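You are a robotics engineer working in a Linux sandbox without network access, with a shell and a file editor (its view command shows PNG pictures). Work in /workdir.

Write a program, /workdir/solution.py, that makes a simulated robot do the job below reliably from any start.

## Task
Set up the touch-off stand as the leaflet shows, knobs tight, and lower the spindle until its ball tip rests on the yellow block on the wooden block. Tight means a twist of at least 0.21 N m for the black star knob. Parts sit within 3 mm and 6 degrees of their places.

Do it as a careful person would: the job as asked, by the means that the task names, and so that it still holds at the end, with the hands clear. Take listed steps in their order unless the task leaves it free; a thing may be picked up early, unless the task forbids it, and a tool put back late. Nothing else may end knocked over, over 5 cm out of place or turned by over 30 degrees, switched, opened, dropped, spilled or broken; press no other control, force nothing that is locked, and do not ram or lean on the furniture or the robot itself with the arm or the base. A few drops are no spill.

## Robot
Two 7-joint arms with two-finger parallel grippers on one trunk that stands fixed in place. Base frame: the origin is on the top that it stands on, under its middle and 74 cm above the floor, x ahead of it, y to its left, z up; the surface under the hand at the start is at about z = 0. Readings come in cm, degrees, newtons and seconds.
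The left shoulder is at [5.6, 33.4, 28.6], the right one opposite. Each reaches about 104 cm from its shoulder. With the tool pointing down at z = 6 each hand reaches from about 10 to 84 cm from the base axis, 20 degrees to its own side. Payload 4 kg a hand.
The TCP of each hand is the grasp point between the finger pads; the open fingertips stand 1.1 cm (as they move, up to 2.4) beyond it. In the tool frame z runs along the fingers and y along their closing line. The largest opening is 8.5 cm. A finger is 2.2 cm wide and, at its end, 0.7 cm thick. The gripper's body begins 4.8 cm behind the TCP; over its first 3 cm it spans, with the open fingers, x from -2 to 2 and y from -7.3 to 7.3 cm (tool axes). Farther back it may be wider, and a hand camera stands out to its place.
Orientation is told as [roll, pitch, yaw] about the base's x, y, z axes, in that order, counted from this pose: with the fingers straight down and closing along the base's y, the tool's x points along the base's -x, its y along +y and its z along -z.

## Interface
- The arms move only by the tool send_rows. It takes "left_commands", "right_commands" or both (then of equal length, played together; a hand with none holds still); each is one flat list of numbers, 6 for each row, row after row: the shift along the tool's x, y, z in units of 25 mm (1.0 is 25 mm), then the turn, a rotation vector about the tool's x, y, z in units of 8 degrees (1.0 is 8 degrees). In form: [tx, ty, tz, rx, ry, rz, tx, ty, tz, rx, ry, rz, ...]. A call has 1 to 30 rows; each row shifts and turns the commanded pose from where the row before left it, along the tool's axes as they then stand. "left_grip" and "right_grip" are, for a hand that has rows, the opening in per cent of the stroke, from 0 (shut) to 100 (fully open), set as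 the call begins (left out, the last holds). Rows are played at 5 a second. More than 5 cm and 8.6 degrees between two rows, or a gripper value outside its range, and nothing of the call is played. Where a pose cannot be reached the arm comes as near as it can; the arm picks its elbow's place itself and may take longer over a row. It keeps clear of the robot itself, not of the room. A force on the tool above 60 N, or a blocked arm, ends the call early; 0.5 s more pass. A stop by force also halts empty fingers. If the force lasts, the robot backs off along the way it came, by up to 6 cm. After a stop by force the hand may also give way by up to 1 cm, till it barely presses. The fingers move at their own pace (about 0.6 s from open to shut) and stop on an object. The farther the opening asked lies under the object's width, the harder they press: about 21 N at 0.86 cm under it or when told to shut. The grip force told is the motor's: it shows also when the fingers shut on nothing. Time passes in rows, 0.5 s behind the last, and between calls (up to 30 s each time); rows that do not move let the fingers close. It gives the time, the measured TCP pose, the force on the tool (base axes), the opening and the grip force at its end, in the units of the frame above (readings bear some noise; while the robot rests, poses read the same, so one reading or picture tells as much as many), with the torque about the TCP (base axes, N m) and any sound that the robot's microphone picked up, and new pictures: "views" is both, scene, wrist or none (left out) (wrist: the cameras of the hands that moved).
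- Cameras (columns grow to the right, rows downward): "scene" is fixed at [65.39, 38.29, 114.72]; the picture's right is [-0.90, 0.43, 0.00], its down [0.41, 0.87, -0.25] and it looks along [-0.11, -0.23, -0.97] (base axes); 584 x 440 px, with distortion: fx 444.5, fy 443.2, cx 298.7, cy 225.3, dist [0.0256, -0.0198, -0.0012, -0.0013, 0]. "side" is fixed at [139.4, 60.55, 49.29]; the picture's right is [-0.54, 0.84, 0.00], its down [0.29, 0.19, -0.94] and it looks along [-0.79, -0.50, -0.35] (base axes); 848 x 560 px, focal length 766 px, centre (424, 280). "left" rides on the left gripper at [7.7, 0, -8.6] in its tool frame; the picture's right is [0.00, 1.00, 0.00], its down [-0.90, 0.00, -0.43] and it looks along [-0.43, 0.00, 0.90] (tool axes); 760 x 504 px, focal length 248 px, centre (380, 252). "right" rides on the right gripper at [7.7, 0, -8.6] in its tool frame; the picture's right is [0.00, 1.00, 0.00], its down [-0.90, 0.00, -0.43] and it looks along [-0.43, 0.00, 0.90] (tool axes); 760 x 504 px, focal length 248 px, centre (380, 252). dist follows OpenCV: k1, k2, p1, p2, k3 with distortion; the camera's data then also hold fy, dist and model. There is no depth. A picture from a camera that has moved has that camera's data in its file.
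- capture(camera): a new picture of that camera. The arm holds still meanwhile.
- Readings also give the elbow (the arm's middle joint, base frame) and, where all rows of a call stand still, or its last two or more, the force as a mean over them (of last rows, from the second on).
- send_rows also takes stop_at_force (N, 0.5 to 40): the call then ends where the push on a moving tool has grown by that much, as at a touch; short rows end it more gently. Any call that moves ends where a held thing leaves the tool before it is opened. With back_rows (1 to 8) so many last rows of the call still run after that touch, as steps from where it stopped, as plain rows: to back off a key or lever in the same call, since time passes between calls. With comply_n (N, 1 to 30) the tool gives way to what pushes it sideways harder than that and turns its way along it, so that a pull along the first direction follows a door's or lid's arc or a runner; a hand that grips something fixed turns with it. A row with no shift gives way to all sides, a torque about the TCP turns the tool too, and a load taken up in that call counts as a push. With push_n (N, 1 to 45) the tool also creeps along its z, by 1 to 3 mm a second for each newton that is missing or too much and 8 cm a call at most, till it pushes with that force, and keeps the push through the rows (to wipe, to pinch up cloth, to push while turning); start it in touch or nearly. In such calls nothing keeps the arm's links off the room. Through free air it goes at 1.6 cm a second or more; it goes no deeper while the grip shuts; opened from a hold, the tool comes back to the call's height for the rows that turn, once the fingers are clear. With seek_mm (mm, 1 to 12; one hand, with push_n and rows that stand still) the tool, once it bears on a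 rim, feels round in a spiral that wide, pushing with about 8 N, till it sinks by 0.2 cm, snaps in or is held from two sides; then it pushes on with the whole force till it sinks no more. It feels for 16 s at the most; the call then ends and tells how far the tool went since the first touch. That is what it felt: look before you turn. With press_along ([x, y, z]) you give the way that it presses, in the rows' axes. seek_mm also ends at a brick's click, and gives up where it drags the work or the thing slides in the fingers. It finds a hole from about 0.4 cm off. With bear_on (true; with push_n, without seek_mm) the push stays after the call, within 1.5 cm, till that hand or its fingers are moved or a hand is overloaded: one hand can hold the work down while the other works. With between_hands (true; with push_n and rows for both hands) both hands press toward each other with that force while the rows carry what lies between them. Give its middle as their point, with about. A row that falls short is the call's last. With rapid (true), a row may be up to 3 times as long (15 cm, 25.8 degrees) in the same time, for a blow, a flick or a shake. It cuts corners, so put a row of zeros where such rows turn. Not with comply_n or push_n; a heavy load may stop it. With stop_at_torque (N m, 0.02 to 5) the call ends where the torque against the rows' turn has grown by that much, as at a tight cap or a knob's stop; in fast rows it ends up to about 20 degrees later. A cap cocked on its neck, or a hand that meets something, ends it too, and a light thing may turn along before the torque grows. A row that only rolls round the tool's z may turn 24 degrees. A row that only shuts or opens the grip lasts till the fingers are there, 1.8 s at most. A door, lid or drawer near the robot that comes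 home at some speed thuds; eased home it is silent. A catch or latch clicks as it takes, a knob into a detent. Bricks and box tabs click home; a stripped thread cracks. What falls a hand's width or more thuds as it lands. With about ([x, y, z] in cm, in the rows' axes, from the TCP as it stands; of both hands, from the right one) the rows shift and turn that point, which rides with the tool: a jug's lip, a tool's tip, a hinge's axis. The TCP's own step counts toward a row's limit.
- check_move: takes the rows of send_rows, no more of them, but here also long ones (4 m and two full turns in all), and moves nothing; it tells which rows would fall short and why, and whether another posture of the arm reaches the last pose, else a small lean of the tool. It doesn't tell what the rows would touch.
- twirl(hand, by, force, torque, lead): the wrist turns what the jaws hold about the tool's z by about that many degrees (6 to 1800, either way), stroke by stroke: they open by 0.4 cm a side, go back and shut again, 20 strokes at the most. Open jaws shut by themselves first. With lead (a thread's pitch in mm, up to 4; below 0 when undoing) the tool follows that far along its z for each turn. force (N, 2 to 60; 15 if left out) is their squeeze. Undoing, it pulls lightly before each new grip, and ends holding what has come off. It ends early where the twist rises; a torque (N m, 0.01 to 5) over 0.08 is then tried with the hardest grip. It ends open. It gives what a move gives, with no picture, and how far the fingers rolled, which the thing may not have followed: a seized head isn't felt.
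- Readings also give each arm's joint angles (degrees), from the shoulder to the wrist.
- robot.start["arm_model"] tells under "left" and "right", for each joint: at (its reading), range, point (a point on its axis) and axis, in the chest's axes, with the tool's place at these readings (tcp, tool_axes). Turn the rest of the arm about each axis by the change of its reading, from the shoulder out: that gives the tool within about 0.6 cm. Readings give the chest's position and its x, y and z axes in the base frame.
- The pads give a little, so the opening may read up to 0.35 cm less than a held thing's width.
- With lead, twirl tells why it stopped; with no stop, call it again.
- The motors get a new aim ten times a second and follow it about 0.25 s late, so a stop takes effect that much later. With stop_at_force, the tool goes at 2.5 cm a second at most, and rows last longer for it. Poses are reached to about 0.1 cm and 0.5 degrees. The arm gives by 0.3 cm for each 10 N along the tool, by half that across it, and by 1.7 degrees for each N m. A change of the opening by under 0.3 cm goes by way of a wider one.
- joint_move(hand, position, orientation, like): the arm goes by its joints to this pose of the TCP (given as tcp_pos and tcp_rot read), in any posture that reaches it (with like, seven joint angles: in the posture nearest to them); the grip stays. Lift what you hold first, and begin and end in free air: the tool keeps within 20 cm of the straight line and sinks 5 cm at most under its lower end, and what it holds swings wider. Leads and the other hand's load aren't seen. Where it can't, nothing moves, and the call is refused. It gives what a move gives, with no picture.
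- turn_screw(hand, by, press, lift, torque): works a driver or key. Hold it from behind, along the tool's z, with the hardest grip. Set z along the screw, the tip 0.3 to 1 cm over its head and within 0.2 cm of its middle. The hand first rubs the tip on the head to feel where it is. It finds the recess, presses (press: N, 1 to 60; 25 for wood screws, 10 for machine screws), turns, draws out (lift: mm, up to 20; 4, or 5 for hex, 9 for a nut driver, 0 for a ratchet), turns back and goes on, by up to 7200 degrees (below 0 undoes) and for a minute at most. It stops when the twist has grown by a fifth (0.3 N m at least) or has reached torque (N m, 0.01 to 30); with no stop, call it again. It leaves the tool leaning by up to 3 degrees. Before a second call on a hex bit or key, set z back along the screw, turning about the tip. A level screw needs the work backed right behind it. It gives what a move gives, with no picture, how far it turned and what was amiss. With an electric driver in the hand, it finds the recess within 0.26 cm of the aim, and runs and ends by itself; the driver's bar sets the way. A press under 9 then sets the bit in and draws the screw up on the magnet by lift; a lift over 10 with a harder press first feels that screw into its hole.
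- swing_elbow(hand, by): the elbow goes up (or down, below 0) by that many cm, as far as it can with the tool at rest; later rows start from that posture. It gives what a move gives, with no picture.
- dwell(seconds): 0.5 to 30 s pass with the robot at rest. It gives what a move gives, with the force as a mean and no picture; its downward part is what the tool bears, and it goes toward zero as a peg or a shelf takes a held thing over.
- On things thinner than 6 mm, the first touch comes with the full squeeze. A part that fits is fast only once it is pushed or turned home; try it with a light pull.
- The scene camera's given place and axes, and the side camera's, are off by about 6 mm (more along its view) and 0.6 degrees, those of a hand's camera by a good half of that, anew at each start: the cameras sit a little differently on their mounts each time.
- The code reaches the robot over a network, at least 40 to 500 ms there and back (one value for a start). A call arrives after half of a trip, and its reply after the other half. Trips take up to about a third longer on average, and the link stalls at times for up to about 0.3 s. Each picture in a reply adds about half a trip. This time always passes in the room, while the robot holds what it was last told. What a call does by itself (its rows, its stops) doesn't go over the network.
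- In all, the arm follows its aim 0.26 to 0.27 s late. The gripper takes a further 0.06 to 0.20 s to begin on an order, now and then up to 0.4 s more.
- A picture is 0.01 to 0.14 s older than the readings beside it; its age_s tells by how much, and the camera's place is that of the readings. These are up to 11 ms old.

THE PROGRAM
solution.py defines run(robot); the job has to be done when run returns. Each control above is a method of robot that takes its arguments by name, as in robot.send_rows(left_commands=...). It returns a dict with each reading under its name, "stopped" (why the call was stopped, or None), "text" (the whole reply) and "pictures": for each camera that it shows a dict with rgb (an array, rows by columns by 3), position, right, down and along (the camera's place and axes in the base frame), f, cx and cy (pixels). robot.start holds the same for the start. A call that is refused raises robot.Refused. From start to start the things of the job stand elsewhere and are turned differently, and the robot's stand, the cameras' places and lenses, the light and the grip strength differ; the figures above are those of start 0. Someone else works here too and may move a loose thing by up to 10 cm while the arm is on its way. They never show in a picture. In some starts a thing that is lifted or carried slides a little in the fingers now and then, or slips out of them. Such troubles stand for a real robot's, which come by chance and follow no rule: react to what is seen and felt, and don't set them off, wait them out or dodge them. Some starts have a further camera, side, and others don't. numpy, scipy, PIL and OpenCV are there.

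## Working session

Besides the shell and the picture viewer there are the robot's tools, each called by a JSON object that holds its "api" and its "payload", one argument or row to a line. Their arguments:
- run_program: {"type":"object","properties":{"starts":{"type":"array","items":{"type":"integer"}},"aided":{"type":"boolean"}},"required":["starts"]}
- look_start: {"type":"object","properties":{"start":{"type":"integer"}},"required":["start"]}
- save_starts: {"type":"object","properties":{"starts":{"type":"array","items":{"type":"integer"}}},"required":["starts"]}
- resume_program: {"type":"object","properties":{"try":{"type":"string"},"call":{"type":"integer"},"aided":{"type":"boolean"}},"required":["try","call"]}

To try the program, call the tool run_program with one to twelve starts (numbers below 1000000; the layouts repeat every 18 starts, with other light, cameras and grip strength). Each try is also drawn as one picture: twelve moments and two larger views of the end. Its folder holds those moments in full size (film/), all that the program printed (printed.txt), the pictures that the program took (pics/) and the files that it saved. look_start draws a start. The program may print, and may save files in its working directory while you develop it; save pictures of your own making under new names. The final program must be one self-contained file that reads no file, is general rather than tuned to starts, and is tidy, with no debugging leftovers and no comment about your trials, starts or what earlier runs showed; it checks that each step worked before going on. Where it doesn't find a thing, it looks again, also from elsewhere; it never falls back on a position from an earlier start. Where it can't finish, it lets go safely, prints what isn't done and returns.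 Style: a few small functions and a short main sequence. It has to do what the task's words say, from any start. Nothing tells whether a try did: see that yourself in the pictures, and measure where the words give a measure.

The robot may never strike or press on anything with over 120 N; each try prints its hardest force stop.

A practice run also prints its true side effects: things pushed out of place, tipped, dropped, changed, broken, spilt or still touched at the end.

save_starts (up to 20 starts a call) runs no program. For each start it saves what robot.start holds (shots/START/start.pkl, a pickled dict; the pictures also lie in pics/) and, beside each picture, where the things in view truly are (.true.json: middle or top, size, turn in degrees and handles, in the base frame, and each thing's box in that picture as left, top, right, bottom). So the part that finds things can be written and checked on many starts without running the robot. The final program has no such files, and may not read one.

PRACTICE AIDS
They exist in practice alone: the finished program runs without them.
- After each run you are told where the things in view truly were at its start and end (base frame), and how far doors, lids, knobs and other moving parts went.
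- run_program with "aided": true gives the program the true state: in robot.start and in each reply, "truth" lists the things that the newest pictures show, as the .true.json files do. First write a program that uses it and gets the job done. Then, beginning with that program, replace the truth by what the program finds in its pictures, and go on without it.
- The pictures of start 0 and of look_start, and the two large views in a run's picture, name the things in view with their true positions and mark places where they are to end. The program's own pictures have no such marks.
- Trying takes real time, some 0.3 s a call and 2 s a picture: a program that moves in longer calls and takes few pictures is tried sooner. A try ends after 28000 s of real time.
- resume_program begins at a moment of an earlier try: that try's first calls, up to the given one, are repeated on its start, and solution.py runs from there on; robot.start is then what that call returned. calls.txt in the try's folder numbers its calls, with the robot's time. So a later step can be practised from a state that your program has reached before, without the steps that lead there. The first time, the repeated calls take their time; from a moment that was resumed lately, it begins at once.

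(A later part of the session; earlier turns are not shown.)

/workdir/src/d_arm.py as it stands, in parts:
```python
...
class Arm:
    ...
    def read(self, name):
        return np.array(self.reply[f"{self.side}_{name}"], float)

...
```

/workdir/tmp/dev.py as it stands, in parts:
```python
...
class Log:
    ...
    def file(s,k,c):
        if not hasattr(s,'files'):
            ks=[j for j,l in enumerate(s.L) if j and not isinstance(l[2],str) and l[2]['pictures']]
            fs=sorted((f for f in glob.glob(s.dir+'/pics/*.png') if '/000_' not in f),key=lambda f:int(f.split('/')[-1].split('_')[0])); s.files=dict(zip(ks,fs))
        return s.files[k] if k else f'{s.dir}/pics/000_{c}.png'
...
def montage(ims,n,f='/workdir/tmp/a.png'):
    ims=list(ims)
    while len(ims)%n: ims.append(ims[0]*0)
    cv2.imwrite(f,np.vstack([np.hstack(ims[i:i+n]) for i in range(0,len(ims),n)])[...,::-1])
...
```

```bash
cd /workdir; f(){ grep -v "^      stop.*force on the tool changed\|twirl .* None" runs/010_start$1/printed.txt | cut -c1-190; }; f 8 | head -100; echo; f 17 | head -75
```

```text
  [0 t0/0] begin 05:06:34 ['scene', 'right', 'left', 'side']
  [10 t30/76] calibrated left [60.021, -9.494, -0.0, 0.0, 0.0, 0.408] [  7.98  -0.2   -8.71 -19.81 -20.26  87.73]
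  [20 t55/117] calibrated right [60.012, -9.495, 0.0, 0.0, 0.0, 0.127] [  7.62   0.08  -8.03 -19.82 -19.71  88.53]
  [20 t55/139] leaflet [64.02 19.   13.47] -9.0 [([64.2, 19.1, 13.3], -9.0)]
  [20 t55/367] stock [[-8.0, -42.0, 0.0], [124.0, 43.0, 0.0]] [('wood', [68.2, -22.7, 2.0]), ('yell', [22.1, -18.8, 1.2]), ('brid', [37.9, -15.3, 0.8]), ('firs', [83.5, -4.1, 1.1]), ('seco',
  [20 t55/367]     wooden block err [ 0.07  0.12 -0.05] true tilt 0
  [20 t55/367]     yellow block err [-0.09 -0.23 -0.  ] true tilt 0
  [20 t55/367]     bridge err [ 0.11 -0.04  0.  ] true tilt 0
  [20 t55/367]     first knob err [-0.19  0.07 -0.05] true tilt 0
  [20 t55/367]     second knob 
  [20 t55/367]     bushing err [-0.24  0.08 -0.05] true tilt 0
  [20 t55/367]     spindle err [-0.06  0.03  0.02] true tilt 90
  [23 t92/402] recognise wooden block merit 0.81 shown 1.00 moved [-0.1  -0.11 -0.  ] tilt 0
  [23 t92/408] study wooden block True err [-0.03  0.02 -0.05] true tilt 0
  [30 t112/432] picked wooden block right tilt 8 width 5.4 off [-0.05  0.    0.11  0.    0.1   0.  ]
  [33 t116/443] gauge 0.74 0.77 0.77 0.78 0.79 slid [0. 0. 0.] ry -0.0 err [ 0.    0.03 -0.02] true tilt 0
  [37 t129/464] lowered 0.02 off [-0.03  0.02  0.02 -0.2   0.   -0.  ] tool tilt 8
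  [40 t137/475] seated? wooden block True 0.79 [-0.06 -0.06 -0.13  0.41  1.13  0.13] err [-0.09  0.01 -0.05] true tilt 0
  [44 t146/489] recognise yellow block merit 0.89 shown 1.00 moved [0.12 0.25 0.  ] tilt 0
  [44 t146/492] study yellow block True err [ 0.04  0.02 -0.  ] true tilt 0
  [51 t164/512] picked yellow block left tilt 0 width 3.95 off [0.17 0.   0.   0.   0.4  0.  ]
  [53 t168/521] gauge 0.73 0.84 0.84 0.85 0.85 slid [0. 0. 0.] ry -0.2 err [ 0.01  0.03 -0.08] true tilt 1
  [57 t178/539] lowered 0.02 off [-0.08 -0.04  0.02 -0.2  -0.21 -0.13] tool tilt 0
  [60 t185/547] seated? yellow block True 0.78 [ 0.05  0.01  0.02 -0.16  1.72  0.6 ] err [-0.09  0.01 -0.  ] true tilt 0
  [63 t191/556] recognise bridge merit 0.88 shown 1.00 moved [ 0.05 -0.1   0.  ] tilt 0
  [63 t191/559] study bridge True err [0.06 0.06 0.  ] true tilt 0
  [70 t208/581] picked bridge left tilt 8 width 5.42 off [ 0.05  0.   -0.19  0.    0.1   0.  ]
  [73 t212/590] gauge 0.75 0.82 0.83 0.84 0.84 slid [-0.    0.    0.03] ry -0.2 err [-0.06 -0.   -0.08] true tilt 1
  [77 t222/607] lowered -0.06 off [ 0.01 -0.   -0.06  0.1  -0.11 -0.04] tool tilt 8
  [80 t227/614] seated? bridge True 0.85 [ 0.01  0.   -0.13 -0.51  0.16  0.2 ] err [0.01 0.01 0.  ] true tilt 0
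  [84 t239/634] recognise first knob merit 0.75 shown 1.00 moved [ 0.17 -0.13  0.  ] tilt 0
  [84 t239/637] study first knob True err [-0.03 -0.06 -0.05] true tilt 0
the first knob needs another grip
  [87 t251/654] recognise first knob merit 0.78 shown 1.00 moved [-0.02 -0.05  0.  ] tilt 0
  [87 t251/657] study first knob True err [-0.04 -0.11 -0.05] true tilt 0
  [94 t269/677] picked first knob right tilt 23 width 3.22 off [0.17 0.   0.   0.   0.2  0.  ]
  [97 t274/687] gauge 0.53 0.54 0.54 0.57 0.58 slid [0. 0. 0.] ry -0.0 err [-0.13 -0.21 -0.12] true tilt 1
  [101 t283/699] lowered -0.02 off [ 0.06  0.15 -0.02  0.28  0.1   0.08] tool tilt 23
  [103 t288/704] lay_down done
  [106 t292/711] recognise first knob merit 0.71 shown 1.00 moved [-0.03  0.2   0.02] tilt 0
  [106 t292/711] study first knob True err [-0.   -0.09 -0.05] true tilt 0
  [113 t306/728] picked first knob right tilt 0 width 3.22 off [ 0.07  0.   -0.13  0.   -0.    0.  ]
  [115 t308/734] gauge 0.46 0.48 0.46 0.51 0.51 slid [-0.  0.  0.] ry -0.0 err [-0.01 -0.04 -0.08] true tilt 1
  [119 t318/749] lowered -0.02 off [ 0.04 -0.01 -0.02 -0.1   0.1  -0.  ] tool tilt 0
      twirl 122 449.0 5 the twist at the wrist rose to the torque asked for [51.18, -9.53, 16.62] [30.2, 34.2, 5.6, 86.0, -4.7, 59.9, -49.2] []
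  [124 t499/977] probe 3.19 [[0.0, 0.08], [0.9, 0.37]]
  [131 t522/1009] recognise second knob merit 0.59 shown 0.92 moved [ 0.13 -0.07  0.  ] tilt 90
  [131 t522/1009] study second knob True err [ 0.04 -0.04 -0.06] true tilt 91
  [134 t545/1046] recognise spindle merit 0.77 shown 1.00 moved [0.01 0.02 0.  ] tilt 90
  [134 t545/1046] study spindle True err [ 0.03 -0.    0.02] true tilt 90
  [141 t560/1063] picked spindle left tilt 0 width 3.55 off [0.06 0.   0.01 0.   0.1  0.  ]
  [141 t560/1063] make_reachable done
  [144 t565/1073] gauge 0.62 0.74 0.72 0.74 0.72 slid [0.   0.   0.09] ry 0.3 err [ 0.05 -0.03 -0.06] true tilt 90
  [148 t575/1087] lowered -0.14 off [-0.14  0.05 -0.03 -0.1   0.26 -0.3 ] tool tilt 0
  [150 t581/1093] lay_down done
  [154 t596/1114] recognise second knob merit 0.80 shown 0.81 moved [ 0.02 -0.12  0.  ] tilt 90
  [154 t596/1114] study second knob True err [ 0.03 -0.06 -0.06] true tilt 90
  [161 t611/1134] picked second knob left tilt 8 width 3.42 off [ 0.02 -0.    0.02 -0.    0.    0.  ]
  [163 t615/1143] gauge 0.46 0.53 0.52 0.53 0.58 slid [0.05 0.   0.13] ry -0.5 err [ 0.02 -0.01 -0.17] true tilt 63
  [167 t624/1155] lowered -0.05 off [ 0.11 -0.07  0.07  0.21 -0.06  0.1 ] tool tilt 21
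  [169 t629/1160] lay_down done
  [174 t645/1185] recognise second knob merit 0.74 shown 1.00 moved [0.14 0.12 0.05] tilt 65
  [174 t645/1185] study second knob True err [ 0.   -0.04 -0.  ] true tilt 65
  [181 t660/1202] picked second knob right tilt 20 width 3.22 off [ 0.22 -0.   -0.1   0.    0.1   0.  ]
  [184 t666/1214] gauge 0.61 0.67 0.64 0.67 0.61 slid [-0.  0.  0.] ry -0.0 err [-0.02  0.01 -0.01] true tilt 0
  [188 t675/1226] lowered 0.00 off [ 0.08 -0.13  0.    0.21 -0.1  -0.01] tool tilt 45
  [190 t680/1231] lay_down done
  [193 t684/1239] recognise second knob merit 0.74 shown 1.00 moved [ 0.05 -0.   -0.  ] tilt 0
  [193 t684/1239] study second knob True err [-0.01  0.05 -0.05] true tilt 0
  [200 t699/1258] picked second knob right tilt 0 width 3.21 off [ 0.07 -0.   -0.2  -0.   -0.2  -0.  ]
  [202 t703/1268] gauge 0.42 0.45 0.43 0.43 0.45 slid [ 0. -0. -0.] ry 0.0 err [ 0.03 -0.    0.01] true tilt 0
  [206 t712/1281] lowered -0.03 off [ 0.07 -0.   -0.03  0.2  -0.   -0.  ] tool tilt 0
      twirl 209 629.0 6 the twist at the wrist rose to the torque asked for [68.75, -9.51, 16.75] [20.5, 57.6, -0.6, 38.7, 1.1, 83.3, -13.2] []
  [214 t911/1458] recognise bushing merit 0.87 shown 1.00 moved [0.03 0.03 0.  ] tilt 0
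  [214 t911/1458] study bushing True err [-0.03 -0.04 -0.05] true tilt 0
  [221 t926/1470] picked bushing right tilt 38 width 4.9 off [ 0.1   0.   -0.06  0.    0.1   0.  ]
  [224 t932/1480] gauge 0.73 0.70 0.70 0.75 0.75 slid [ 0.  0. -0.] ry 0.0 err [-0.07  0.02 -0.01] true tilt 0
  [228 t941/1490] lowered 0.36 off [ 0.08  0.02  0.36  0.08 -0.1   0.01] tool tilt 38
the bushing did not come home
  [231 t946/1498] gauge 0.73 0.69 0.69 0.76 0.76 slid [ 0.  0. -0.] ry 0.0 err [-0.01  0.02 -0.04] true tilt 0
  [235 t955/1509] lowered 0.39 off [-0.06  0.01  0.39 -0.16  0.1   0.09] tool tilt 38
the bushing did not come home
  [238 t960/1518] gauge 0.73 0.69 0.70 0.75 0.75 slid [0. 0. 0.] ry 0.0 err [-0.05  0.02  0.04] true tilt 0
  [242 t968/1527] lowered 1.47 off [-0.07  0.01  1.47 -0.08  0.1   0.03] tool tilt 38
the bushing did not come home
  [245 t974/1538] gauge 0.83 0.82 0.80 0.84 0.84 slid [-0.  0. -0.] ry 0.0 err [0.02 0.04 0.03] true tilt 0
  [249 t983/1548] lowered -0.01 off [ 0.08 -0.09 -0.01 -0.   -0.1  -0.2 ] tool tilt 37
  [251 t988/1551] lay_down done
  [254 t995/1564] recognise bushing merit 0.85 shown 1.00 moved [-0.02 -0.04  0.01] tilt 0
  [254 t995/1564] study bushing True err [-0.01  0.   -0.05] true tilt 0
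  [261 t1009/1582] picked bushing right tilt 0 width 4.93 off [-0.09  0.    0.04  0.   -0.1   0.  ]
  [263 t1012/1587] gauge 0.69 0.74 0.74 0.77 0.76 slid [0. 0. 0.] ry 0.0 err [ 0.02  0.04 -0.05] true tilt 0
  [267 t1021/1598] lowered -0.26 off [ 0.05 -0.02 -0.26 -0.1  -0.1   0.17] tool tilt 0
  [270 t1026/1605] seated? bushing True 0.74 [-0.02 -0.01  0.09  0.23  0.32  0.  ] err [ 0.01  0.01 -0.05] true tilt 0
  [274 t1037/1619] recognise spindle merit 0.79 shown 1.00 moved [-0.16  0.13 -0.05] tilt 89
  [274 t1037/1619] study spindle True err [-0.11  0.08 -0.15] true tilt 90
  [281 t1052/1633] picked spindle right tilt 43 width 3.58 off [ 0.21  0.   -0.12  0.    0.11  0.  ]
  [284 t1058/1645] gauge 0.51 0.67 0.52 0.67 0.58 slid [ 0.1  0.  -0.1] ry 0.7 err [ 0.09 -0.16 -0.02] true tilt 1
  [288 t1070/1662] lowered -0.03 off [ 0.05  0.07 -0.03  0.36 -0.01  0.22] tool tilt 44
  [291 t1076/1670] seated? spindle True 0.57 [-0.04  0.06  0.    0.84  0.58 -0.8 ] err [ 0.01  0.01 -0.01] true tilt 2

  [0 t0/0] begin 05:05:49 ['scene', 'right', 'left', 'side']
  [10 t30/59] calibrated right [40.01, 9.497, 0.0, -0.0, -0.0, -179.545] [  7.82   0.55  -8.76 -19.83 -20.19  88.35]
  [21 t58/104] calibrated left [40.01, 9.494, 0.0, -0.0, -0.0, -179.659] [  7.86  -0.03  -8.44 -20.42 -20.41  87.99]
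  [21 t58/128] leaflet [ 41.37 -21.66  13.47] 168.6 [([41.2, -21.7, 13.3], 168.0)]
  [21 t58/244] stock [[-14.0, -43.0, 0.0], [109.90300000000025, 42.0, 0.0]] [('wood', [47.6, -1.6, 2.0]), ('yell', [58.7, 26.3, 1.2]), ('brid', [79.3, -0.9, 0.8]), ('firs', [39.8, 22.9, 1.1]
  [21 t58/244]     wooden block err [ 0.1  -0.   -0.05] true tilt 0
  [21 t58/244]     yellow block err [ 0.    0.11 -0.  ] true tilt 0
  [21 t58/244]     bridge err [-0.07  0.21  0.  ] true tilt 0
  [21 t58/244]     first knob err [-0.01  0.1  -0.05] true tilt 0
  [21 t58/244]     second knob err [-0.1   0.01 -0.05] true tilt 0
  [21 t58/244]     bushing err [-0.02 -0.02 -0.05] true tilt 0
  [21 t58/244]     spindle err [-0.16 -0.12  0.02] true tilt 90
  [26 t99/295] recognise wooden block merit 0.84 shown 1.00 moved [-0.09 -0.01  0.  ] tilt 0
  [26 t99/295] study wooden block True err [ 0.01 -0.01 -0.05] true tilt 0
      stop 33 send_rows stopped in row 4 (right hand): the held thing left the tool; the comma [47.4, -1.53, 12.05] [0.4, -0.1, 0.3] [0.01, 0.02, 0.0] []
the wooden block left the fingers
  [37 t117/343] search done
  [40 t129/370] recognise wooden block merit 0.84 shown 1.00 moved [-0.13  0.02  0.  ] tilt 0
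  [40 t129/370] study wooden block True err [-0.03 -0.07 -0.05] true tilt 0
  [47 t147/391] picked wooden block right tilt 7 width 5.4 off [ 0.01 -0.    0.01 -0.   -0.1   0.  ]
  [50 t150/403] gauge 0.64 0.78 0.77 0.80 0.81 slid [ 0.    0.   -0.02] ry 0.3 err [ 0.01  0.01 -0.03] true tilt 0
  [54 t164/427] lowered 0.02 off [ 0.07  0.05  0.02  0.1  -0.32 -0.13] tool tilt 7
  [57 t173/438] seated? wooden block True 0.78 [ 0.04 -0.01 -0.08  0.27 -0.98  0.04] err [-0.09 -0.11 -0.05] true tilt 0
  [62 t184/454] recognise yellow block merit 0.95 shown 1.00 moved [ 0.06 -0.07  0.  ] tilt 0
  [62 t184/454] study yellow block True err [ 0.06  0.04 -0.  ] true tilt 0
the fingers missed the yellow block
  [73 t208/487] recognise yellow block merit -0.10 shown 1.00 moved [0. 0. 0.] tilt 0
  [73 t208/492] study yellow block False err [ 0.01  0.05 -0.  ] true tilt 0
the yellow block is not where it seemed to be
  [76 t219/507] recognise yellow block merit 0.94 shown 1.00 moved [-0.01 -0.03  0.  ] tilt 0
  [76 t219/507] study yellow block True err [ 0.    0.02 -0.  ] true tilt 0
  [83 t238/529] picked yellow block left tilt 0 width 3.95 off [0.02 0.   0.01 0.   0.   0.  ]
  [85 t243/539] gauge 0.72 0.80 0.82 0.81 0.80 slid [-0.    0.   -0.01] ry -1.5 err [ 0.04 -0.02  0.04] true tilt 0
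  [89 t255/556] lowered 0.09 off [-0.03  0.05  0.09  0.3  -0.05 -0.03] tool tilt 2
  [92 t263/567] seated? yellow block True 0.79 [ 0.07 -0.04  0.06 -0.53 -1.44  0.33] err [ 0.01 -0.01 -0.  ] true tilt 0
  [95 t269/578] recognise bridge merit 0.93 shown 1.00 moved [ 0.09 -0.26  0.  ] tilt 0
  [95 t269/578] study bridge True err [ 0.02 -0.05  0.  ] true tilt 0
  [102 t286/597] picked bridge left tilt 23 width 5.4 off [-0.02  0.   -0.03  0.    0.1   0.  ]
      stop 103 joint_move stopped (left hand): the held thing left the tool; the commanded pose  [72.26, -1.9, 14.4] [-1.2, -0.8, 0.6] [0.14, 0.0, 0.03] ['heard: thud']
the bridge left the fingers
  [107 t289/613] search done
  [110 t297/622] recognise bridge merit 0.95 shown 1.00 moved [0.02 0.21 0.  ] tilt 0
  [110 t297/622] study bridge True err [0.03 0.02 0.  ] true tilt 0
  [117 t313/646] picked bridge left tilt 15 width 5.39 off [0.03 0.   0.02 0.   0.1  0.  ]
  [119 t319/656] gauge 0.83 0.85 0.84 0.87 0.86 slid [0. 0. 0.] ry -0.0 err [-0.01 -0.04 -0.  ] true tilt 0
  [123 t329/673] lowered 0.50 off [-0.03 -0.05  0.5   0.    0.1  -0.24] tool tilt 15
the bridge did not come home
  [127 t352/719] gauge 0.55 0.87 0.86 0.88 0.88 slid [-0.1   0.    0.37] ry -0.5 err [ 0.02 -0.03  0.11] true tilt 0
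  [131 t361/731] lowered 1.28 off [-0.13  0.    1.28 -0.   -0.01 -0.04] tool tilt 16
  [135 t386/774] seated? bridge True 0.85 [ 0.01 -0.01  0.03  0.28 -0.46  0.11] err [ 0.01 -0.01  0.  ] true tilt 0
  [139 t392/785] recognise first knob merit 0.80 shown 1.00 moved [-0.01  0.14  0.  ] tilt 0
  [139 t392/785] study first knob True err [ 0.04  0.07 -0.05] true tilt 0
  [146 t409/805] picked first knob left tilt 0 width 2.93 off [ 0.01  0.    0.01 -0.   -0.2   0.  ]
  [148 t412/812] gauge 0.47 0.73 0.69 0.71 0.55 slid [0.   0.   0.18] ry -0.4 err [0.03 0.05 0.  ] true tilt 0
  [152 t422/826] lowered 0.01 off [ 0.01 -0.02  0.01  0.1   0.1  -0.1 ] tool tilt 0
      twirl 155 398.0 5 the twist at the wrist rose to the torque asked for [48.82, 9.5, 16.6] [18.6, 32.7, -14.9, 90.5, 8.6, 57.5, 21.0] []
  [157 t604/1062] probe 2.95 [[-0.1, 0.14], [0.6, 0.46]]
  [165 t621/1085] recognise second knob merit 0.77 shown 1.00 moved [0.1  0.02 0.  ] tilt 0
  [165 t621/1085] study second knob True err [-0.    0.03 -0.05] true tilt 0
  [172 t639/1105] picked second knob right tilt 0 width 2.95 off [-0.01  0.   -0.11 -0.    0.4  -0.  ]
  [174 t641/1111] gauge 0.33 0.60 0.50 0.60 0.49 slid [-0.    0.    0.36] ry 0.5 err [0.11 0.02 0.07] true tilt 1
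  [178 t651/1125] lowered 0.08 off [0.04 0.05 0.08 0.   0.1  0.  ] tool tilt 0
      twirl 181 501.0 5 the twist at the wrist rose to the torque asked for [31.2, 9.55, 17.01] [80.8, 35.4, 35.5, 89.2, -22.7, 63.1, -123.7] []
  [187 t847/1386] recognise bushing merit 0.86 shown 0.86 moved [-0.01  0.04  0.  ] tilt 0
  [187 t847/1386] study bushing True err [-0.03  0.02 -0.05] true tilt 0
  [194 t865/1398] picked bushing right tilt 1 width 5.07 off [-0.03  0.    0.01 -0.   -0.1  -0.  ]
      stop 195 joint_move stopped (right hand): the held thing left the tool; the commanded pose [26.19, 2.18, 21.73] [-0.8, 0.2, -0.3] [0.01, 0.02, -0.01] []
the bushing left the fingers
  [199 t867/1412] search done
  [202 t879/1423] recognise bushing merit 0.85 shown 1.00 moved [-0.08 -0.05  0.  ] tilt 180
  [202 t879/1423] study bushing True err [-0.04 -0.   -0.05] true tilt 180
the bushing needs another grip
  [205 t896/1449] recognise bushing merit 0.85 shown 1.00 moved [ 0. -0.  0.] tilt 180
  [205 t896/1449] study bushing True err [-0.04 -0.   -0.05] true tilt 180
no grip suits the bushing as it lies
```

```bash
cd /workdir; f(){ grep -v "^      stop.*force on the tool changed\|twirl .* None" runs/010_start$1/printed.txt | cut -c1-170; }; for s in 12 19 34 32 23; do echo == $s; f $s | grep -v "recognise.*shown 1.00\|study.* True\|picked\|twirl\| t5./...\]     " ; done
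```

```text
== 12
  [0 t0/0] begin 05:06:36 ['scene', 'right', 'left', 'side']
  [10 t35/80] calibrated right [49.973, 9.492, 0.0, 0.0, 0.0, 179.573] [  7.2    0.57  -8.07 -19.81 -20.03  88.55]
  [20 t60/123] calibrated left [49.973, 9.499, 0.0, 0.0, 0.0, 179.936] [  7.85  -0.06  -8.86 -19.81 -19.99  88.3 ]
  [20 t60/143] leaflet [ 55.68 -20.07  13.47] 179.6 [([55.5, -20.1, 13.3], 179.0)]
  [20 t60/392] stock [[-14.0, -43.0, 0.0], [119.0, 43.0, 0.0]] [('wood', [72.7, 25.1, 2.0]), ('yell', [74.7, 11.6, 1.2]), ('brid', [88.5, -0.4, 0.8]), ('firs', [25.6, 5.7
  [20 t60/392]     wooden block err [ 0.24 -0.12 -0.05] true tilt 0
  [20 t60/392]     yellow block err [ 0.13 -0.26 -0.  ] true tilt 0
  [20 t60/392]     bridge err [ 0.11 -0.45  0.  ] true tilt 0
  [20 t60/392]     first knob err [ 0.01  0.32 -0.05] true tilt 0
  [20 t60/392]     second knob err [-0.49 -0.06 -0.05] true tilt 0
  [20 t60/392]     bushing err [-0.47  0.11 -0.05] true tilt 0
  [20 t60/392]     spindle err [-0.12 -0.18  0.02] true tilt 90
  [33 t118/460] gauge 0.79 0.82 0.82 0.82 0.80 slid [ 0. -0. -0.] ry -0.0 err [-0.06 -0.06 -0.02] true tilt 0
  [37 t132/483] lowered 0.02 off [ 0.05  0.02  0.02 -0.1  -0.2  -0.15] tool tilt 8
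  [40 t141/495] seated? wooden block True 0.79 [-0.   -0.02 -0.05  0.06 -0.95 -0.05] err [-0.03 -0.   -0.05] true tilt 0
  [53 t167/534] gauge 0.77 0.80 0.79 0.80 0.65 slid [ 0.  0. -0.] ry 0.0 err [-0.02 -0.02  0.05] true tilt 0
  [57 t178/548] lowered 0.28 off [-0.07  0.07  0.28 -0.1   0.1   0.05] tool tilt 8
  [61 t204/595] seated? yellow block True 0.79 [-0.09  0.11  0.05 -0.04 -0.76 -0.03] err [-0.13  0.1  -0.  ] true tilt 0
  [64 t212/608] recognise bridge merit 0.93 shown 0.82 moved [-0.08  0.02  0.  ] tilt 0
      stop 71 send_rows stopped in row 4 (left hand): the held thing left the tool; the comman [87.15, 2.47, 9.82] [0.5, -0.4, -0.6] [-0.02, -0.01, 0.0] []
the bridge left the fingers
  [75 t228/638] search done
  [78 t234/644] recognise bridge merit 0.93 shown 0.83 moved [ 0.11 -0.04  0.  ] tilt 0
      stop 86 joint_move stopped (left hand): the held thing left the tool; the commanded pose  [90.24, 25.14, 14.82] [0.9, 0.4, 0.5] [-0.05, -0.02, -0.05] []
the bridge left the fingers
  [90 t253/678] search done
  [93 t260/685] recognise bridge merit 0.87 shown 0.85 moved [ 0.04 -0.16  0.  ] tilt 0
the fingers missed the bridge
  [104 t279/708] recognise bridge merit 0.81 shown 0.85 moved [-7.37 -4.22  0.  ] tilt 0
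the bridge needs another grip
  [116 t303/744] gauge 0.82 0.87 0.87 0.87 0.86 slid [-0. -0.  0.] ry 0.0 err [-0.02 -0.01  0.05] true tilt 0
  [120 t313/758] lowered 0.00 off [-0.01  0.06  0.   -0.09 -0.2   0.23] tool tilt 23
  [123 t318/766] seated? bridge True 0.87 [ 0.04 -0.07  0.01  0.04 -0.25  0.31] err [-0.03 -0.1   0.  ] true tilt 0
  [136 t346/803] gauge 0.62 0.68 0.63 0.66 0.56 slid [0. 0. 0.] ry 0.0 err [-0.01  0.08 -0.04] true tilt 1
  [140 t356/818] lowered -0.03 off [ 0.05 -0.02 -0.03  0.2  -0.   -0.  ] tool tilt 0
  [147 t539/1052] probe 2.96 [[-0.1, 0.17], [0.6, 0.29], [1.9, 0.0], [3.3, 0.39]]
  [162 t570/1092] gauge 0.59 0.61 0.46 0.61 0.46 slid [0. 0. 0.] ry -0.0 err [ 0.01 -0.01 -0.09] true tilt 0
  [166 t579/1105] lowered -0.03 off [-0.03  0.   -0.03 -0.1   0.    0.  ] tool tilt 0
      stop 181 send_rows stopped in row 2 (left hand): the held thing left the tool; the comman [17.82, -1.78, 6.91] [-0.3, -0.9, 0.0] [0.01, 0.0, 0.02] []
the bushing left the fingers
  [185 t786/1371] search done
  [197 t816/1400] gauge 0.70 0.78 0.79 0.79 0.80 slid [ 0.    0.   -0.05] ry -1.0 err [0.01 0.02 0.04] true tilt 0
  [201 t827/1408] lowered 0.02 off [-0.01  0.    0.02  0.    0.12 -0.04] tool tilt 1
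  [204 t832/1414] seated? bushing True 0.74 [ 0.01  0.04  0.09  0.23 -0.21 -0.  ] err [-0.03 -0.   -0.05] true tilt 0
      stop 217 joint_move stopped (right hand): the held thing left the tool; the commanded pose [30.59, 16.02, 22.99] [-0.5, -0.1, 0.4] [-0.03, 0.03, -0.07] ['heard: thu
the spindle left the fingers
  [221 t868/1455] search done
  [236 t910/1511] gauge 0.53 0.70 0.68 0.70 0.50 slid [ 0.08 -0.   -0.08] ry 0.8 err [ 0.05 -0.03  0.01] true tilt 1
  [240 t923/1525] lowered 0.03 off [ 0.   -0.07  0.03 -0.21  0.15 -0.34] tool tilt 44
  [243 t930/1535] seated? spindle True 0.58 [ 0.05  0.09  0.02  1.05 -0.52 -0.  ] err [-0.03 -0.1  -0.01] true tilt 1
The stand is set up and the spindle rests on the block.
  [244 t933/1538] end 05:32:14
== 19
  [0 t0/0] begin 05:05:51 ['scene', 'right', 'left', 'side']
  [10 t34/66] calibrated right [49.991, 9.515, 0.0, -0.0, -0.0, -179.719] [  7.67   0.35  -8.75 -20.11 -19.91  88.34]
  [20 t58/104] calibrated left [49.99, 9.522, 0.0, -0.0, -0.0, -179.882] [  8.02   0.05  -9.12 -19.96 -20.2   88.29]
  [20 t58/128] leaflet [ 54.84 -19.3   13.47] -174.9 [([54.8, -19.5, 13.3], -175.0)]
  [20 t58/428] stock [[-14.0, -43.0, 0.0], [120.0, 41.0, 0.0]] [('wood', [67.9, 20.2, 2.0]), ('yell', [83.1, 27.1, 1.2]), ('brid', [85.3, 0.4, 0.8]), ('firs', [22.7, 21.9
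  [33 t110/492] gauge 0.27 0.33 0.75 0.32 0.78 slid [0.19 0.   1.42] ry 15.6 err [ 0.06 -0.17 -0.05] true tilt 74
  [37 t120/506] lowered -0.01 off [ 0.01 -0.02 -0.03  0.02  0.03 -0.18] tool tilt 23
  [39 t125/513] lay_down done
  [42 t130/524] recognise wooden block merit 0.83 shown 0.94 moved [ 0.06 -0.03 -0.  ] tilt 0
  [52 t151/555] gauge 0.78 0.78 0.78 0.83 0.81 slid [0. 0. 0.] ry 0.0 err [-0.11  0.03  0.03] true tilt 0
  [56 t163/577] lowered 0.00 off [ 0.03 -0.03  0.   -0.1   0.   -0.23] tool tilt 8
  [59 t172/589] seated? wooden block True 0.76 [ 0.08 -0.02 -0.08  0.18 -1.51  0.09] err [-0.11  0.02 -0.05] true tilt 0
  [72 t200/631] gauge 0.80 0.79 0.79 0.83 0.83 slid [0. 0. 0.] ry -0.0 err [-0.01 -0.05 -0.01] true tilt 0
  [76 t211/652] lowered 0.00 off [ 0.08 -0.08  0.   -0.1  -0.1   0.36] tool tilt 15
  [79 t218/660] seated? yellow block True 0.81 [-0.03  0.04  0.13  0.38 -0.38  0.4 ] err [-0.01  0.02 -0.  ] true tilt 0
  [92 t253/710] drag done
  [92 t253/710] make_reachable done
  [105 t280/752] gauge 0.75 0.82 0.82 0.87 0.87 slid [ 0.    0.   -0.07] ry 0.3 err [ 0.06 -0.01  0.1 ] true tilt 0
  [109 t290/765] lowered 0.08 off [-0.    0.    0.08 -0.   -0.09 -0.02] tool tilt 0
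  [112 t295/774] seated? bridge True 0.87 [ 0.02  0.   -0.03 -0.21  0.24  0.08] err [-0.01  0.02  0.  ] true tilt 0
  [126 t326/817] gauge 0.46 0.46 0.41 0.45 0.47 slid [0. 0. 0.] ry 0.0 err [ 0.    0.01 -0.04] true tilt 0
  [130 t335/830] lowered -0.03 off [ 0.   -0.02 -0.03 -0.1  -0.1  -0.  ] tool tilt 0
  [141 t536/1091] probe 3.23 [[0.0, -0.07], [0.9, -0.02], [2.2, 0.12], [3.9, 0.03], [5.0, 0.28], [6.6, 0.17], [7.9, 0.2], [9.1, 0.53]]
  [156 t569/1136] gauge 0.63 0.66 0.58 0.67 0.54 slid [0. 0. 0.] ry 0.0 err [-0.05 -0.07 -0.14] true tilt 0
  [160 t578/1147] lowered -0.01 off [-0.01  0.02 -0.01 -0.   -0.1   0.  ] tool tilt 0
  [178 t790/1409] gauge 0.75 0.73 0.73 0.74 0.75 slid [-0.  0.  0.] ry -0.0 err [0.05 0.03 0.03] true tilt 0
  [182 t800/1419] lowered 0.02 off [-0.   -0.    0.02 -0.1   0.1   0.38] tool tilt 0
  [185 t805/1424] seated? bushing True 0.75 [ 0.03  0.02  0.12  0.13  0.81 -0.  ] err [-0.01  0.02 -0.05] true tilt 0
  [198 t835/1458] gauge 0.63 0.66 0.67 0.66 0.48 slid [ 0. -0. -0.] ry 0.0 err [0.04 0.02 0.04] true tilt 0
  [202 t848/1469] lowered 0.08 off [0.09 0.07 0.08 0.14 0.2  0.04] tool tilt 45
  [205 t854/1474] seated? spindle True 0.58 [-0.04  0.09 -0.02  0.68  0.87  0.  ] err [ 0.09  0.02 -0.01] true tilt 1
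The stand is set up and the spindle rests on the block.
  [206 t857/1477] end 05:30:27
== 34
  [0 t0/0] begin 05:06:39 ['scene', 'right', 'left', 'side']
  [10 t30/72] calibrated left [60.054, -9.491, 0.0, 0.0, 0.0, 0.206] [  7.64  -0.2   -8.99 -19.67 -19.71  87.9 ]
  [20 t54/114] calibrated right [60.03, -9.503, 0.0, 0.0, 0.0, -0.038] [  8.03   0.09  -8.8  -20.   -19.96  88.29]
  [20 t54/136] leaflet [55.   19.08 13.47] -4.3 [([54.9, 19.2, 13.3], -5.0)]
  [20 t54/254] stock [[-12.0, -43.0, 0.0], [124.0, 44.0, 0.0]] [('wood', [48.3, -32.7, 2.0]), ('yell', [29.6, -22.9, 1.2]), ('brid', [28.6, -3.0, 0.8]), ('firs', [96.1, 0
  [23 t89/315] recognise spindle merit 0.72 shown 0.84 moved [-0.05  0.01  0.  ] tilt 90
  [33 t111/350] gauge 0.56 0.66 0.66 0.67 0.63 slid [-0.02  0.   -0.16] ry 1.6 err [-0.09  0.03 -0.11] true tilt 92
  [37 t119/362] lowered -0.04 off [ 0.04 -0.02  0.02  0.05 -0.23  0.3 ] tool tilt 9
  [39 t124/367] lay_down done
  [52 t152/409] gauge 0.78 0.78 0.76 0.78 0.78 slid [-0.  0.  0.] ry 0.0 err [ 0.06 -0.01  0.01] true tilt 0
  [56 t164/431] lowered -0.02 off [-0.04  0.05 -0.02 -0.   -0.   -0.26] tool tilt 8
  [59 t173/441] seated? wooden block True 0.79 [-0.13  0.   -0.14  0.68  1.3  -0.07] err [-0.07 -0.   -0.05] true tilt 0
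  [73 t205/490] gauge 0.78 0.83 0.83 0.84 0.83 slid [ 0.  0. -0.] ry 0.0 err [-0.01  0.05 -0.01] true tilt 0
  [77 t216/506] lowered 0.00 off [-0.07  0.05  0.    0.1   0.    0.14] tool tilt 0
  [80 t222/516] seated? yellow block True 0.81 [ 0.02 -0.03  0.04 -0.03  1.84  0.64] err [-0.07  0.1  -0.  ] true tilt 0
      stop 92 joint_move stopped (right hand): the held thing left the tool; the commanded pose [48.77, -3.04, 17.13] [0.7, -1.2, -0.8] [0.1, 0.05, 0.0] []
the bridge left the fingers
  [96 t249/561] search done
  [108 t271/597] gauge 0.55 0.89 0.86 0.90 0.89 slid [0.   0.   0.33] ry -0.2 err [0.01 0.05 0.07] true tilt 0
  [112 t280/609] lowered 0.06 off [ 0.06 -0.01  0.06  0.1  -0.26 -0.06] tool tilt 0
  [115 t284/616] seated? bridge True 0.87 [-0.07 -0.01 -0.05 -0.14  0.17 -0.36] err [ 0.03 -0.    0.  ] true tilt 0
  [128 t314/660] gauge 0.42 0.44 0.45 0.41 0.46 slid [ 0. -0.  0.] ry 0.0 err [-0.04 -0.07  0.07] true tilt 0
  [132 t322/672] lowered 0.05 off [-0.03 -0.04  0.05 -0.    0.1   0.1 ] tool tilt 52
  [134 t327/677] lay_down done
  [147 t348/710] gauge 0.37 0.42 0.50 0.42 0.50 slid [-0.    0.    0.49] ry 9.9 err [ 0.03 -0.04  0.07] true tilt 0
  [151 t357/721] lowered 0.06 off [ 0.01 -0.05  0.06 -0.    0.2   0.  ] tool tilt 0
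  [157 t542/956] probe 3.19 [[0.1, -0.13], [1.0, 0.09], [2.1, 0.37]]
  [172 t569/993] gauge 0.70 0.71 0.54 0.71 0.57 slid [ 0.  0. -0.] ry -0.0 err [-0.04 -0.04 -0.09] true tilt 0
  [176 t577/1005] lowered -0.01 off [ 0.01 -0.04 -0.01  0.   -0.1  -0.4 ] tool tilt 0
      stop 193 joint_move stopped (right hand): the held thing left the tool; the commanded pose [63.01, -13.13, 25.49] [-0.1, -0.1, 0.0] [-0.01, 0.0, -0.01] ['heard: thu
the bushing left the fingers
  [197 t794/1293] search done
  [200 t804/1308] recognise bushing merit 0.85 shown 0.81 moved [ 0.01 -0.02  0.  ] tilt 0
  [210 t822/1331] gauge 0.77 0.76 0.77 0.76 0.77 slid [-0. -0.  0.] ry 0.0 err [ 0.    0.03 -0.04] true tilt 0
  [214 t831/1340] lowered 0.11 off [-0.04  0.05  0.11  0.1   0.   -0.16] tool tilt 0
  [217 t836/1347] seated? bushing True 0.78 [-0.02 -0.    0.08  0.26  0.23 -0.  ] err [ 0.03 -0.   -0.05] true tilt 0
  [231 t866/1383] gauge 0.27 0.29 0.32 0.29 0.28 slid [-0.  0. -0.] ry 0.0 err [ 0.04 -0.04  0.02] true tilt 0
  [235 t878/1392] lowered -0.02 off [-0.03  0.01 -0.02 -0.11  0.09 -0.36] tool tilt 90
  [238 t884/1398] seated? spindle False 0.33 [-0.01  0.03  0.    0.9  -0.43 -0.  ] err [ 0.03 -0.   -0.01] true tilt 0
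  [242 t892/1404] seated? spindle True 0.65 [-0.04 -0.1  -0.07 -0.14 -0.16  0.  ] err [ 0.03 -0.   -0.01] true tilt 0
The stand is set up and the spindle rests on the block.
  [243 t895/1406] end 05:30:05
== 32
  [0 t0/0] begin 05:05:55 ['scene', 'right', 'left', 'side']
  [10 t31/60] calibrated left [25.508, -5.024, 0.0, 0.0, 0.0, -89.956] [  7.54   0.28  -8.32 -19.93 -19.69  88.44]
  [20 t53/94] calibrated right [25.509, -5.029, 0.0, -0.0, -0.0, -90.028] [  7.75   0.26  -8.88 -19.95 -20.2   88.33]
  [20 t53/118] leaflet [52.46 -2.44 13.47] -96.4 [([52.5, -2.4, 13.3], -96.0)]
  [20 t53/340] stock [[-6.0, -76.0, 0.0], [78.0, 66.0, 0.0]] [('wood', [6.8, 13.0, 2.0]), ('yell', [19.6, 16.5, 1.2]), ('brid', [36.3, 28.9, 0.8]), ('firs', [13.8, -1.4, 
  [33 t112/416] gauge 0.79 0.79 0.79 0.81 0.83 slid [0. 0. 0.] ry -0.0 err [ 0.07 -0.03  0.04] true tilt 0
  [37 t124/437] lowered -0.02 off [ 0.    0.04 -0.02  0.   -0.    0.13] tool tilt 7
  [40 t132/449] seated? wooden block True 0.79 [ 0.12  0.06 -0.08  0.96 -0.84  0.24] err [ 0.01 -0.03 -0.05] true tilt 0
  [53 t160/491] gauge 0.77 0.81 0.80 0.81 0.81 slid [-0.  0.  0.] ry -0.0 err [-0.   -0.03 -0.03] true tilt 0
  [57 t171/508] lowered -0.01 off [ 0.05  0.01 -0.01 -0.   -0.   -0.17] tool tilt 0
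  [60 t179/519] seated? yellow block True 0.77 [-0.02 -0.01  0.04  0.22 -0.74  0.15] err [ 0.01 -0.13 -0.  ] true tilt 0
  [72 t203/558] gauge 0.84 0.84 0.84 0.84 0.84 slid [0. 0. 0.] ry -0.0 err [ 0.03 -0.03  0.05] true tilt 0
  [76 t212/573] lowered 0.02 off [-0.01  0.02  0.02 -0.2   0.    0.03] tool tilt 0
  [79 t217/581] seated? bridge True 0.86 [ 0.02 -0.03 -0.06 -0.08 -0.07  0.22] err [ 0.01 -0.03  0.  ] true tilt 0
  [93 t239/614] gauge 0.47 0.47 0.44 0.46 0.47 slid [ 0.  0. -0.] ry -0.0 err [ 0.04  0.05 -0.08] true tilt 1
  [97 t248/626] lowered -0.04 off [ 0.03  0.   -0.04  0.2   0.    0.1 ] tool tilt 0
  [102 t452/894] probe 2.94 [[0.0, -0.19], [1.0, 0.42]]
  [121 t498/955] gauge 0.49 0.50 0.46 0.50 0.53 slid [-0. -0.  0.] ry -0.0 err [-0.02  0.02 -0.07] true tilt 0
  [125 t506/966] lowered 0.01 off [ 0.08 -0.03  0.01  0.19 -0.    0.05] tool tilt 15
  [127 t511/971] lay_down done
  [139 t531/1001] gauge 0.64 0.68 0.60 0.70 0.59 slid [0. 0. 0.] ry 0.0 err [ 0.06 -0.06 -0.14] true tilt 2
  [143 t540/1012] lowered -0.07 off [-0.03 -0.01 -0.07  0.3  -0.   -0.  ] tool tilt 0
  [162 t763/1295] gauge 0.79 0.78 0.63 0.80 0.80 slid [0. 0. 0.] ry 0.0 err [-0.02 -0.04 -0.01] true tilt 0
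  [166 t772/1310] lowered 0.24 off [-0.03 -0.01  0.24 -0.   -0.   -0.27] tool tilt 8
  [169 t777/1318] seated? bushing True 0.72 [-0.02  0.01  0.06 -0.19 -0.19 -0.  ] err [ 0.01 -0.03 -0.05] true tilt 0
  [174 t790/1338] recognise spindle merit 0.73 shown 0.79 moved [ 0.04 -0.05  0.  ] tilt 90
  [184 t813/1373] gauge 0.56 0.67 0.49 0.68 0.47 slid [-0.03 -0.    0.02] ry 0.5 err [-0.06  0.   -0.09] true tilt 1
  [188 t824/1385] lowered -0.05 off [ 0.08  0.03 -0.05 -0.1  -0.05 -0.04] tool tilt 60
  [191 t830/1392] seated? spindle True 0.42 [ 0.13  0.09 -0.01  0.56 -0.67  0.  ] err [ 0.11 -0.03 -0.01] true tilt 1
The stand is set up and the spindle rests on the block.
  [192 t834/1395] end 05:29:11
== 23
  [0 t0/0] begin 05:05:48 ['scene', 'right', 'left', 'side']
  [10 t30/56] calibrated left [50.006, -9.482, 0.0, 0.0, 0.0, -0.039] [  7.91  -0.28  -9.1  -19.64 -19.7   88.28]
  [20 t56/92] calibrated right [50.012, -9.493, 0.0, 0.0, 0.0, -0.055] [  7.59   0.2   -7.92 -19.95 -20.04  88.46]
  [20 t56/101] leaflet [44.39 21.14 13.47] 4.3 [([44.4, 21.2, 13.3], 4.0)]
  [20 t56/416] stock [[-14.0, -44.0, 0.0], [119.0, 45.0, 0.0]] [('wood', [34.2, -23.3, 2.0]), ('yell', [24.5, -33.4, 1.2]), ('brid', [18.8, -7.2, 0.8]), ('firs', [94.1, -
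  [34 t117/490] gauge 0.54 0.69 0.76 0.70 0.80 slid [-0.1   0.    0.76] ry -0.4 err [-0.11  0.01  0.04] true tilt 0
  [38 t130/513] lowered -0.01 off [ 0.01 -0.02 -0.01  0.1   0.15 -0.06] tool tilt 8
  [41 t139/526] seated? wooden block True 0.80 [-0.09  0.02 -0.11  0.05  0.99  0.16] err [-0.09  0.01 -0.05] true tilt 0
  [53 t162/560] gauge 0.79 0.84 0.83 0.84 0.83 slid [0. 0. 0.] ry -0.0 err [0.01 0.07 0.04] true tilt 0
  [57 t173/578] lowered 0.03 off [-0.09  0.06  0.03 -0.1   0.1  -0.14] tool tilt 0
  [60 t180/587] seated? yellow block True 0.80 [ 0.05 -0.14 -0.   -0.31  1.66  0.44] err [-0.09  0.11 -0.  ] true tilt 0
  [74 t207/627] gauge 0.85 0.90 0.90 0.90 0.90 slid [0. 0. 0.] ry 0.0 err [ 0.02  0.01 -0.04] true tilt 0
  [78 t217/643] lowered 0.01 off [-0.02  0.05  0.01  0.1  -0.1  -0.04] tool tilt 0
  [81 t222/653] seated? bridge True 0.89 [-0.01 -0.04  0.01 -0.13  0.16 -0.06] err [0.01 0.01 0.  ] true tilt 0
      stop 92 send_rows stopped in row 4 (right hand): the held thing left the tool; the comma [93.59, -7.53, 10.73] [0.6, 0.4, -0.5] [0.0, 0.0, 0.01] []
the first knob left the fingers
  [96 t252/716] search done
  [100 t293/776] recognise first knob merit 0.31 shown 0.41 moved [0.89 0.41 0.  ] tilt 0
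  [100 t293/780] study first knob False 
  [100 t293/780] make_reachable done
  [104 t293/810] search done
      stop 117 joint_move stopped (left hand): the held thing left the tool; the commanded pose  [24.41, -17.18, 11.39] [-1.0, 0.1, -1.1] [0.01, 0.02, 0.0] ['heard: thud'
the first knob left the fingers
  [121 t349/893] search done
  [135 t399/959] gauge 0.36 0.42 0.42 0.43 0.40 slid [-0.  0.  0.] ry 0.0 err [-0.02 -0.04  0.02] true tilt 1
  [139 t408/972] lowered 0.03 off [ 0.11 -0.04  0.03  0.14 -0.34 -0.16] tool tilt 46
  [141 t413/977] lay_down done
  [155 t441/1018] gauge 0.45 0.51 0.56 0.55 0.53 slid [ 0.   0.  -0.1] ry 4.2 err [ 0.02 -0.07  0.07] true tilt 1
  [159 t450/1031] lowered 0.16 off [ 0.08 -0.02  0.15 -0.1  -0.    0.01] tool tilt 0
  [168 t637/1304] probe 3.01 [[0.0, -0.08], [1.1, 0.24], [2.2, 0.16], [3.4, 0.19], [4.8, 0.21], [5.8, 0.46]]
      stop 183 joint_move stopped (right hand): the held thing left the tool; the commanded pose [75.69, -20.02, 17.38] [0.3, -0.5, -0.1] [0.0, 0.02, 0.01] []
the second knob left the fingers
  [187 t678/1387] search done
no grip suits the second knob as it lies
no grip suits the second knob as it lies
no grip suits the second knob as it lies
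no grip suits the second knob as it lies
  [203 t852/1725] recognise second knob merit 0.00 shown 0.00 moved [0. 0. 0.] tilt 180
  [203 t852/1729] study second knob False 
  [203 t852/1729] make_reachable done
  [207 t852/1753] search done
a place is out of sight
a place is out of sight
a place is out of sight
a place is out of sight
a place is out of sight
a place is out of sight
a place is out of sight
a place is out of sight
a place is out of sight
a place is out of sight
a place is out of sight
a place is out of sight
a place is out of sight
a place is out of sight
a place is out of sight
Not in place: second knob, bushing, spindle
  [208 t892/2077] end 05:40:25
```

```bash
cd /workdir; export OMP_NUM_THREADS=1 OPENBLAS_NUM_THREADS=1
cat > tmp/t40.py <<'E'
exec(open('/workdir/tmp/dev.py').read())
g=Log('010_start23'); 
for k in range(183,len(g.L)):
    n,a,r=g.L[k]; print(k,n,a.get('camera') or a.get('hand'),r if isinstance(r,str) else (r.get('left_tcp_pos'),r.get('right_tcp_pos')))
ims=[cv2.imread(g.file(k,g.L[k][1]['camera']))[...,::-1] for k in (190,193,199,203)]
montage(ims,2)
E
python3 tmp/t40.py
```

```text
183 joint_move right ([34.34, 27.01, 64.66], [75.69, -20.02, 17.38])
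184 capture left (None, None)
185 capture right (None, None)
186 capture scene (None, None)
187 capture side (None, None)
188 joint_move right ([34.33, 27.02, 64.66], [62.03, -8.11, 16.54])
189 send_rows None ([34.33, 27.01, 64.66], [62.04, -8.11, 16.52])
190 capture right (None, None)
191 joint_move right ([34.33, 27.01, 64.66], [61.74, -9.52, 16.54])
192 send_rows None ([34.33, 27.01, 64.66], [61.74, -9.52, 16.5])
193 capture right (None, None)
194 joint_move right ([34.33, 27.01, 64.66], [61.73, -9.45, 16.54])
195 send_rows None ([34.33, 27.01, 64.66], [61.74, -9.46, 16.57])
196 capture right (None, None)
197 joint_move right ([34.33, 27.01, 64.66], [61.74, -9.46, 16.56])
198 send_rows None ([34.33, 27.01, 64.66], [61.74, -9.46, 16.56])
199 capture right (None, None)
200 joint_move right ([34.33, 27.01, 64.66], [66.18, -12.05, 20.24])
201 joint_move right ([34.33, 27.01, 64.66], [61.66, -9.47, 16.56])
202 send_rows None ([34.33, 27.01, 64.66], [61.66, -9.48, 16.54])
203 capture right (None, None)
204 capture left (None, None)
205 capture right (None, None)
206 capture scene (None, None)
207 capture side (None, None)
208 joint_move right ([34.33, 27.01, 64.66], [34.31, -26.97, 64.72])
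```

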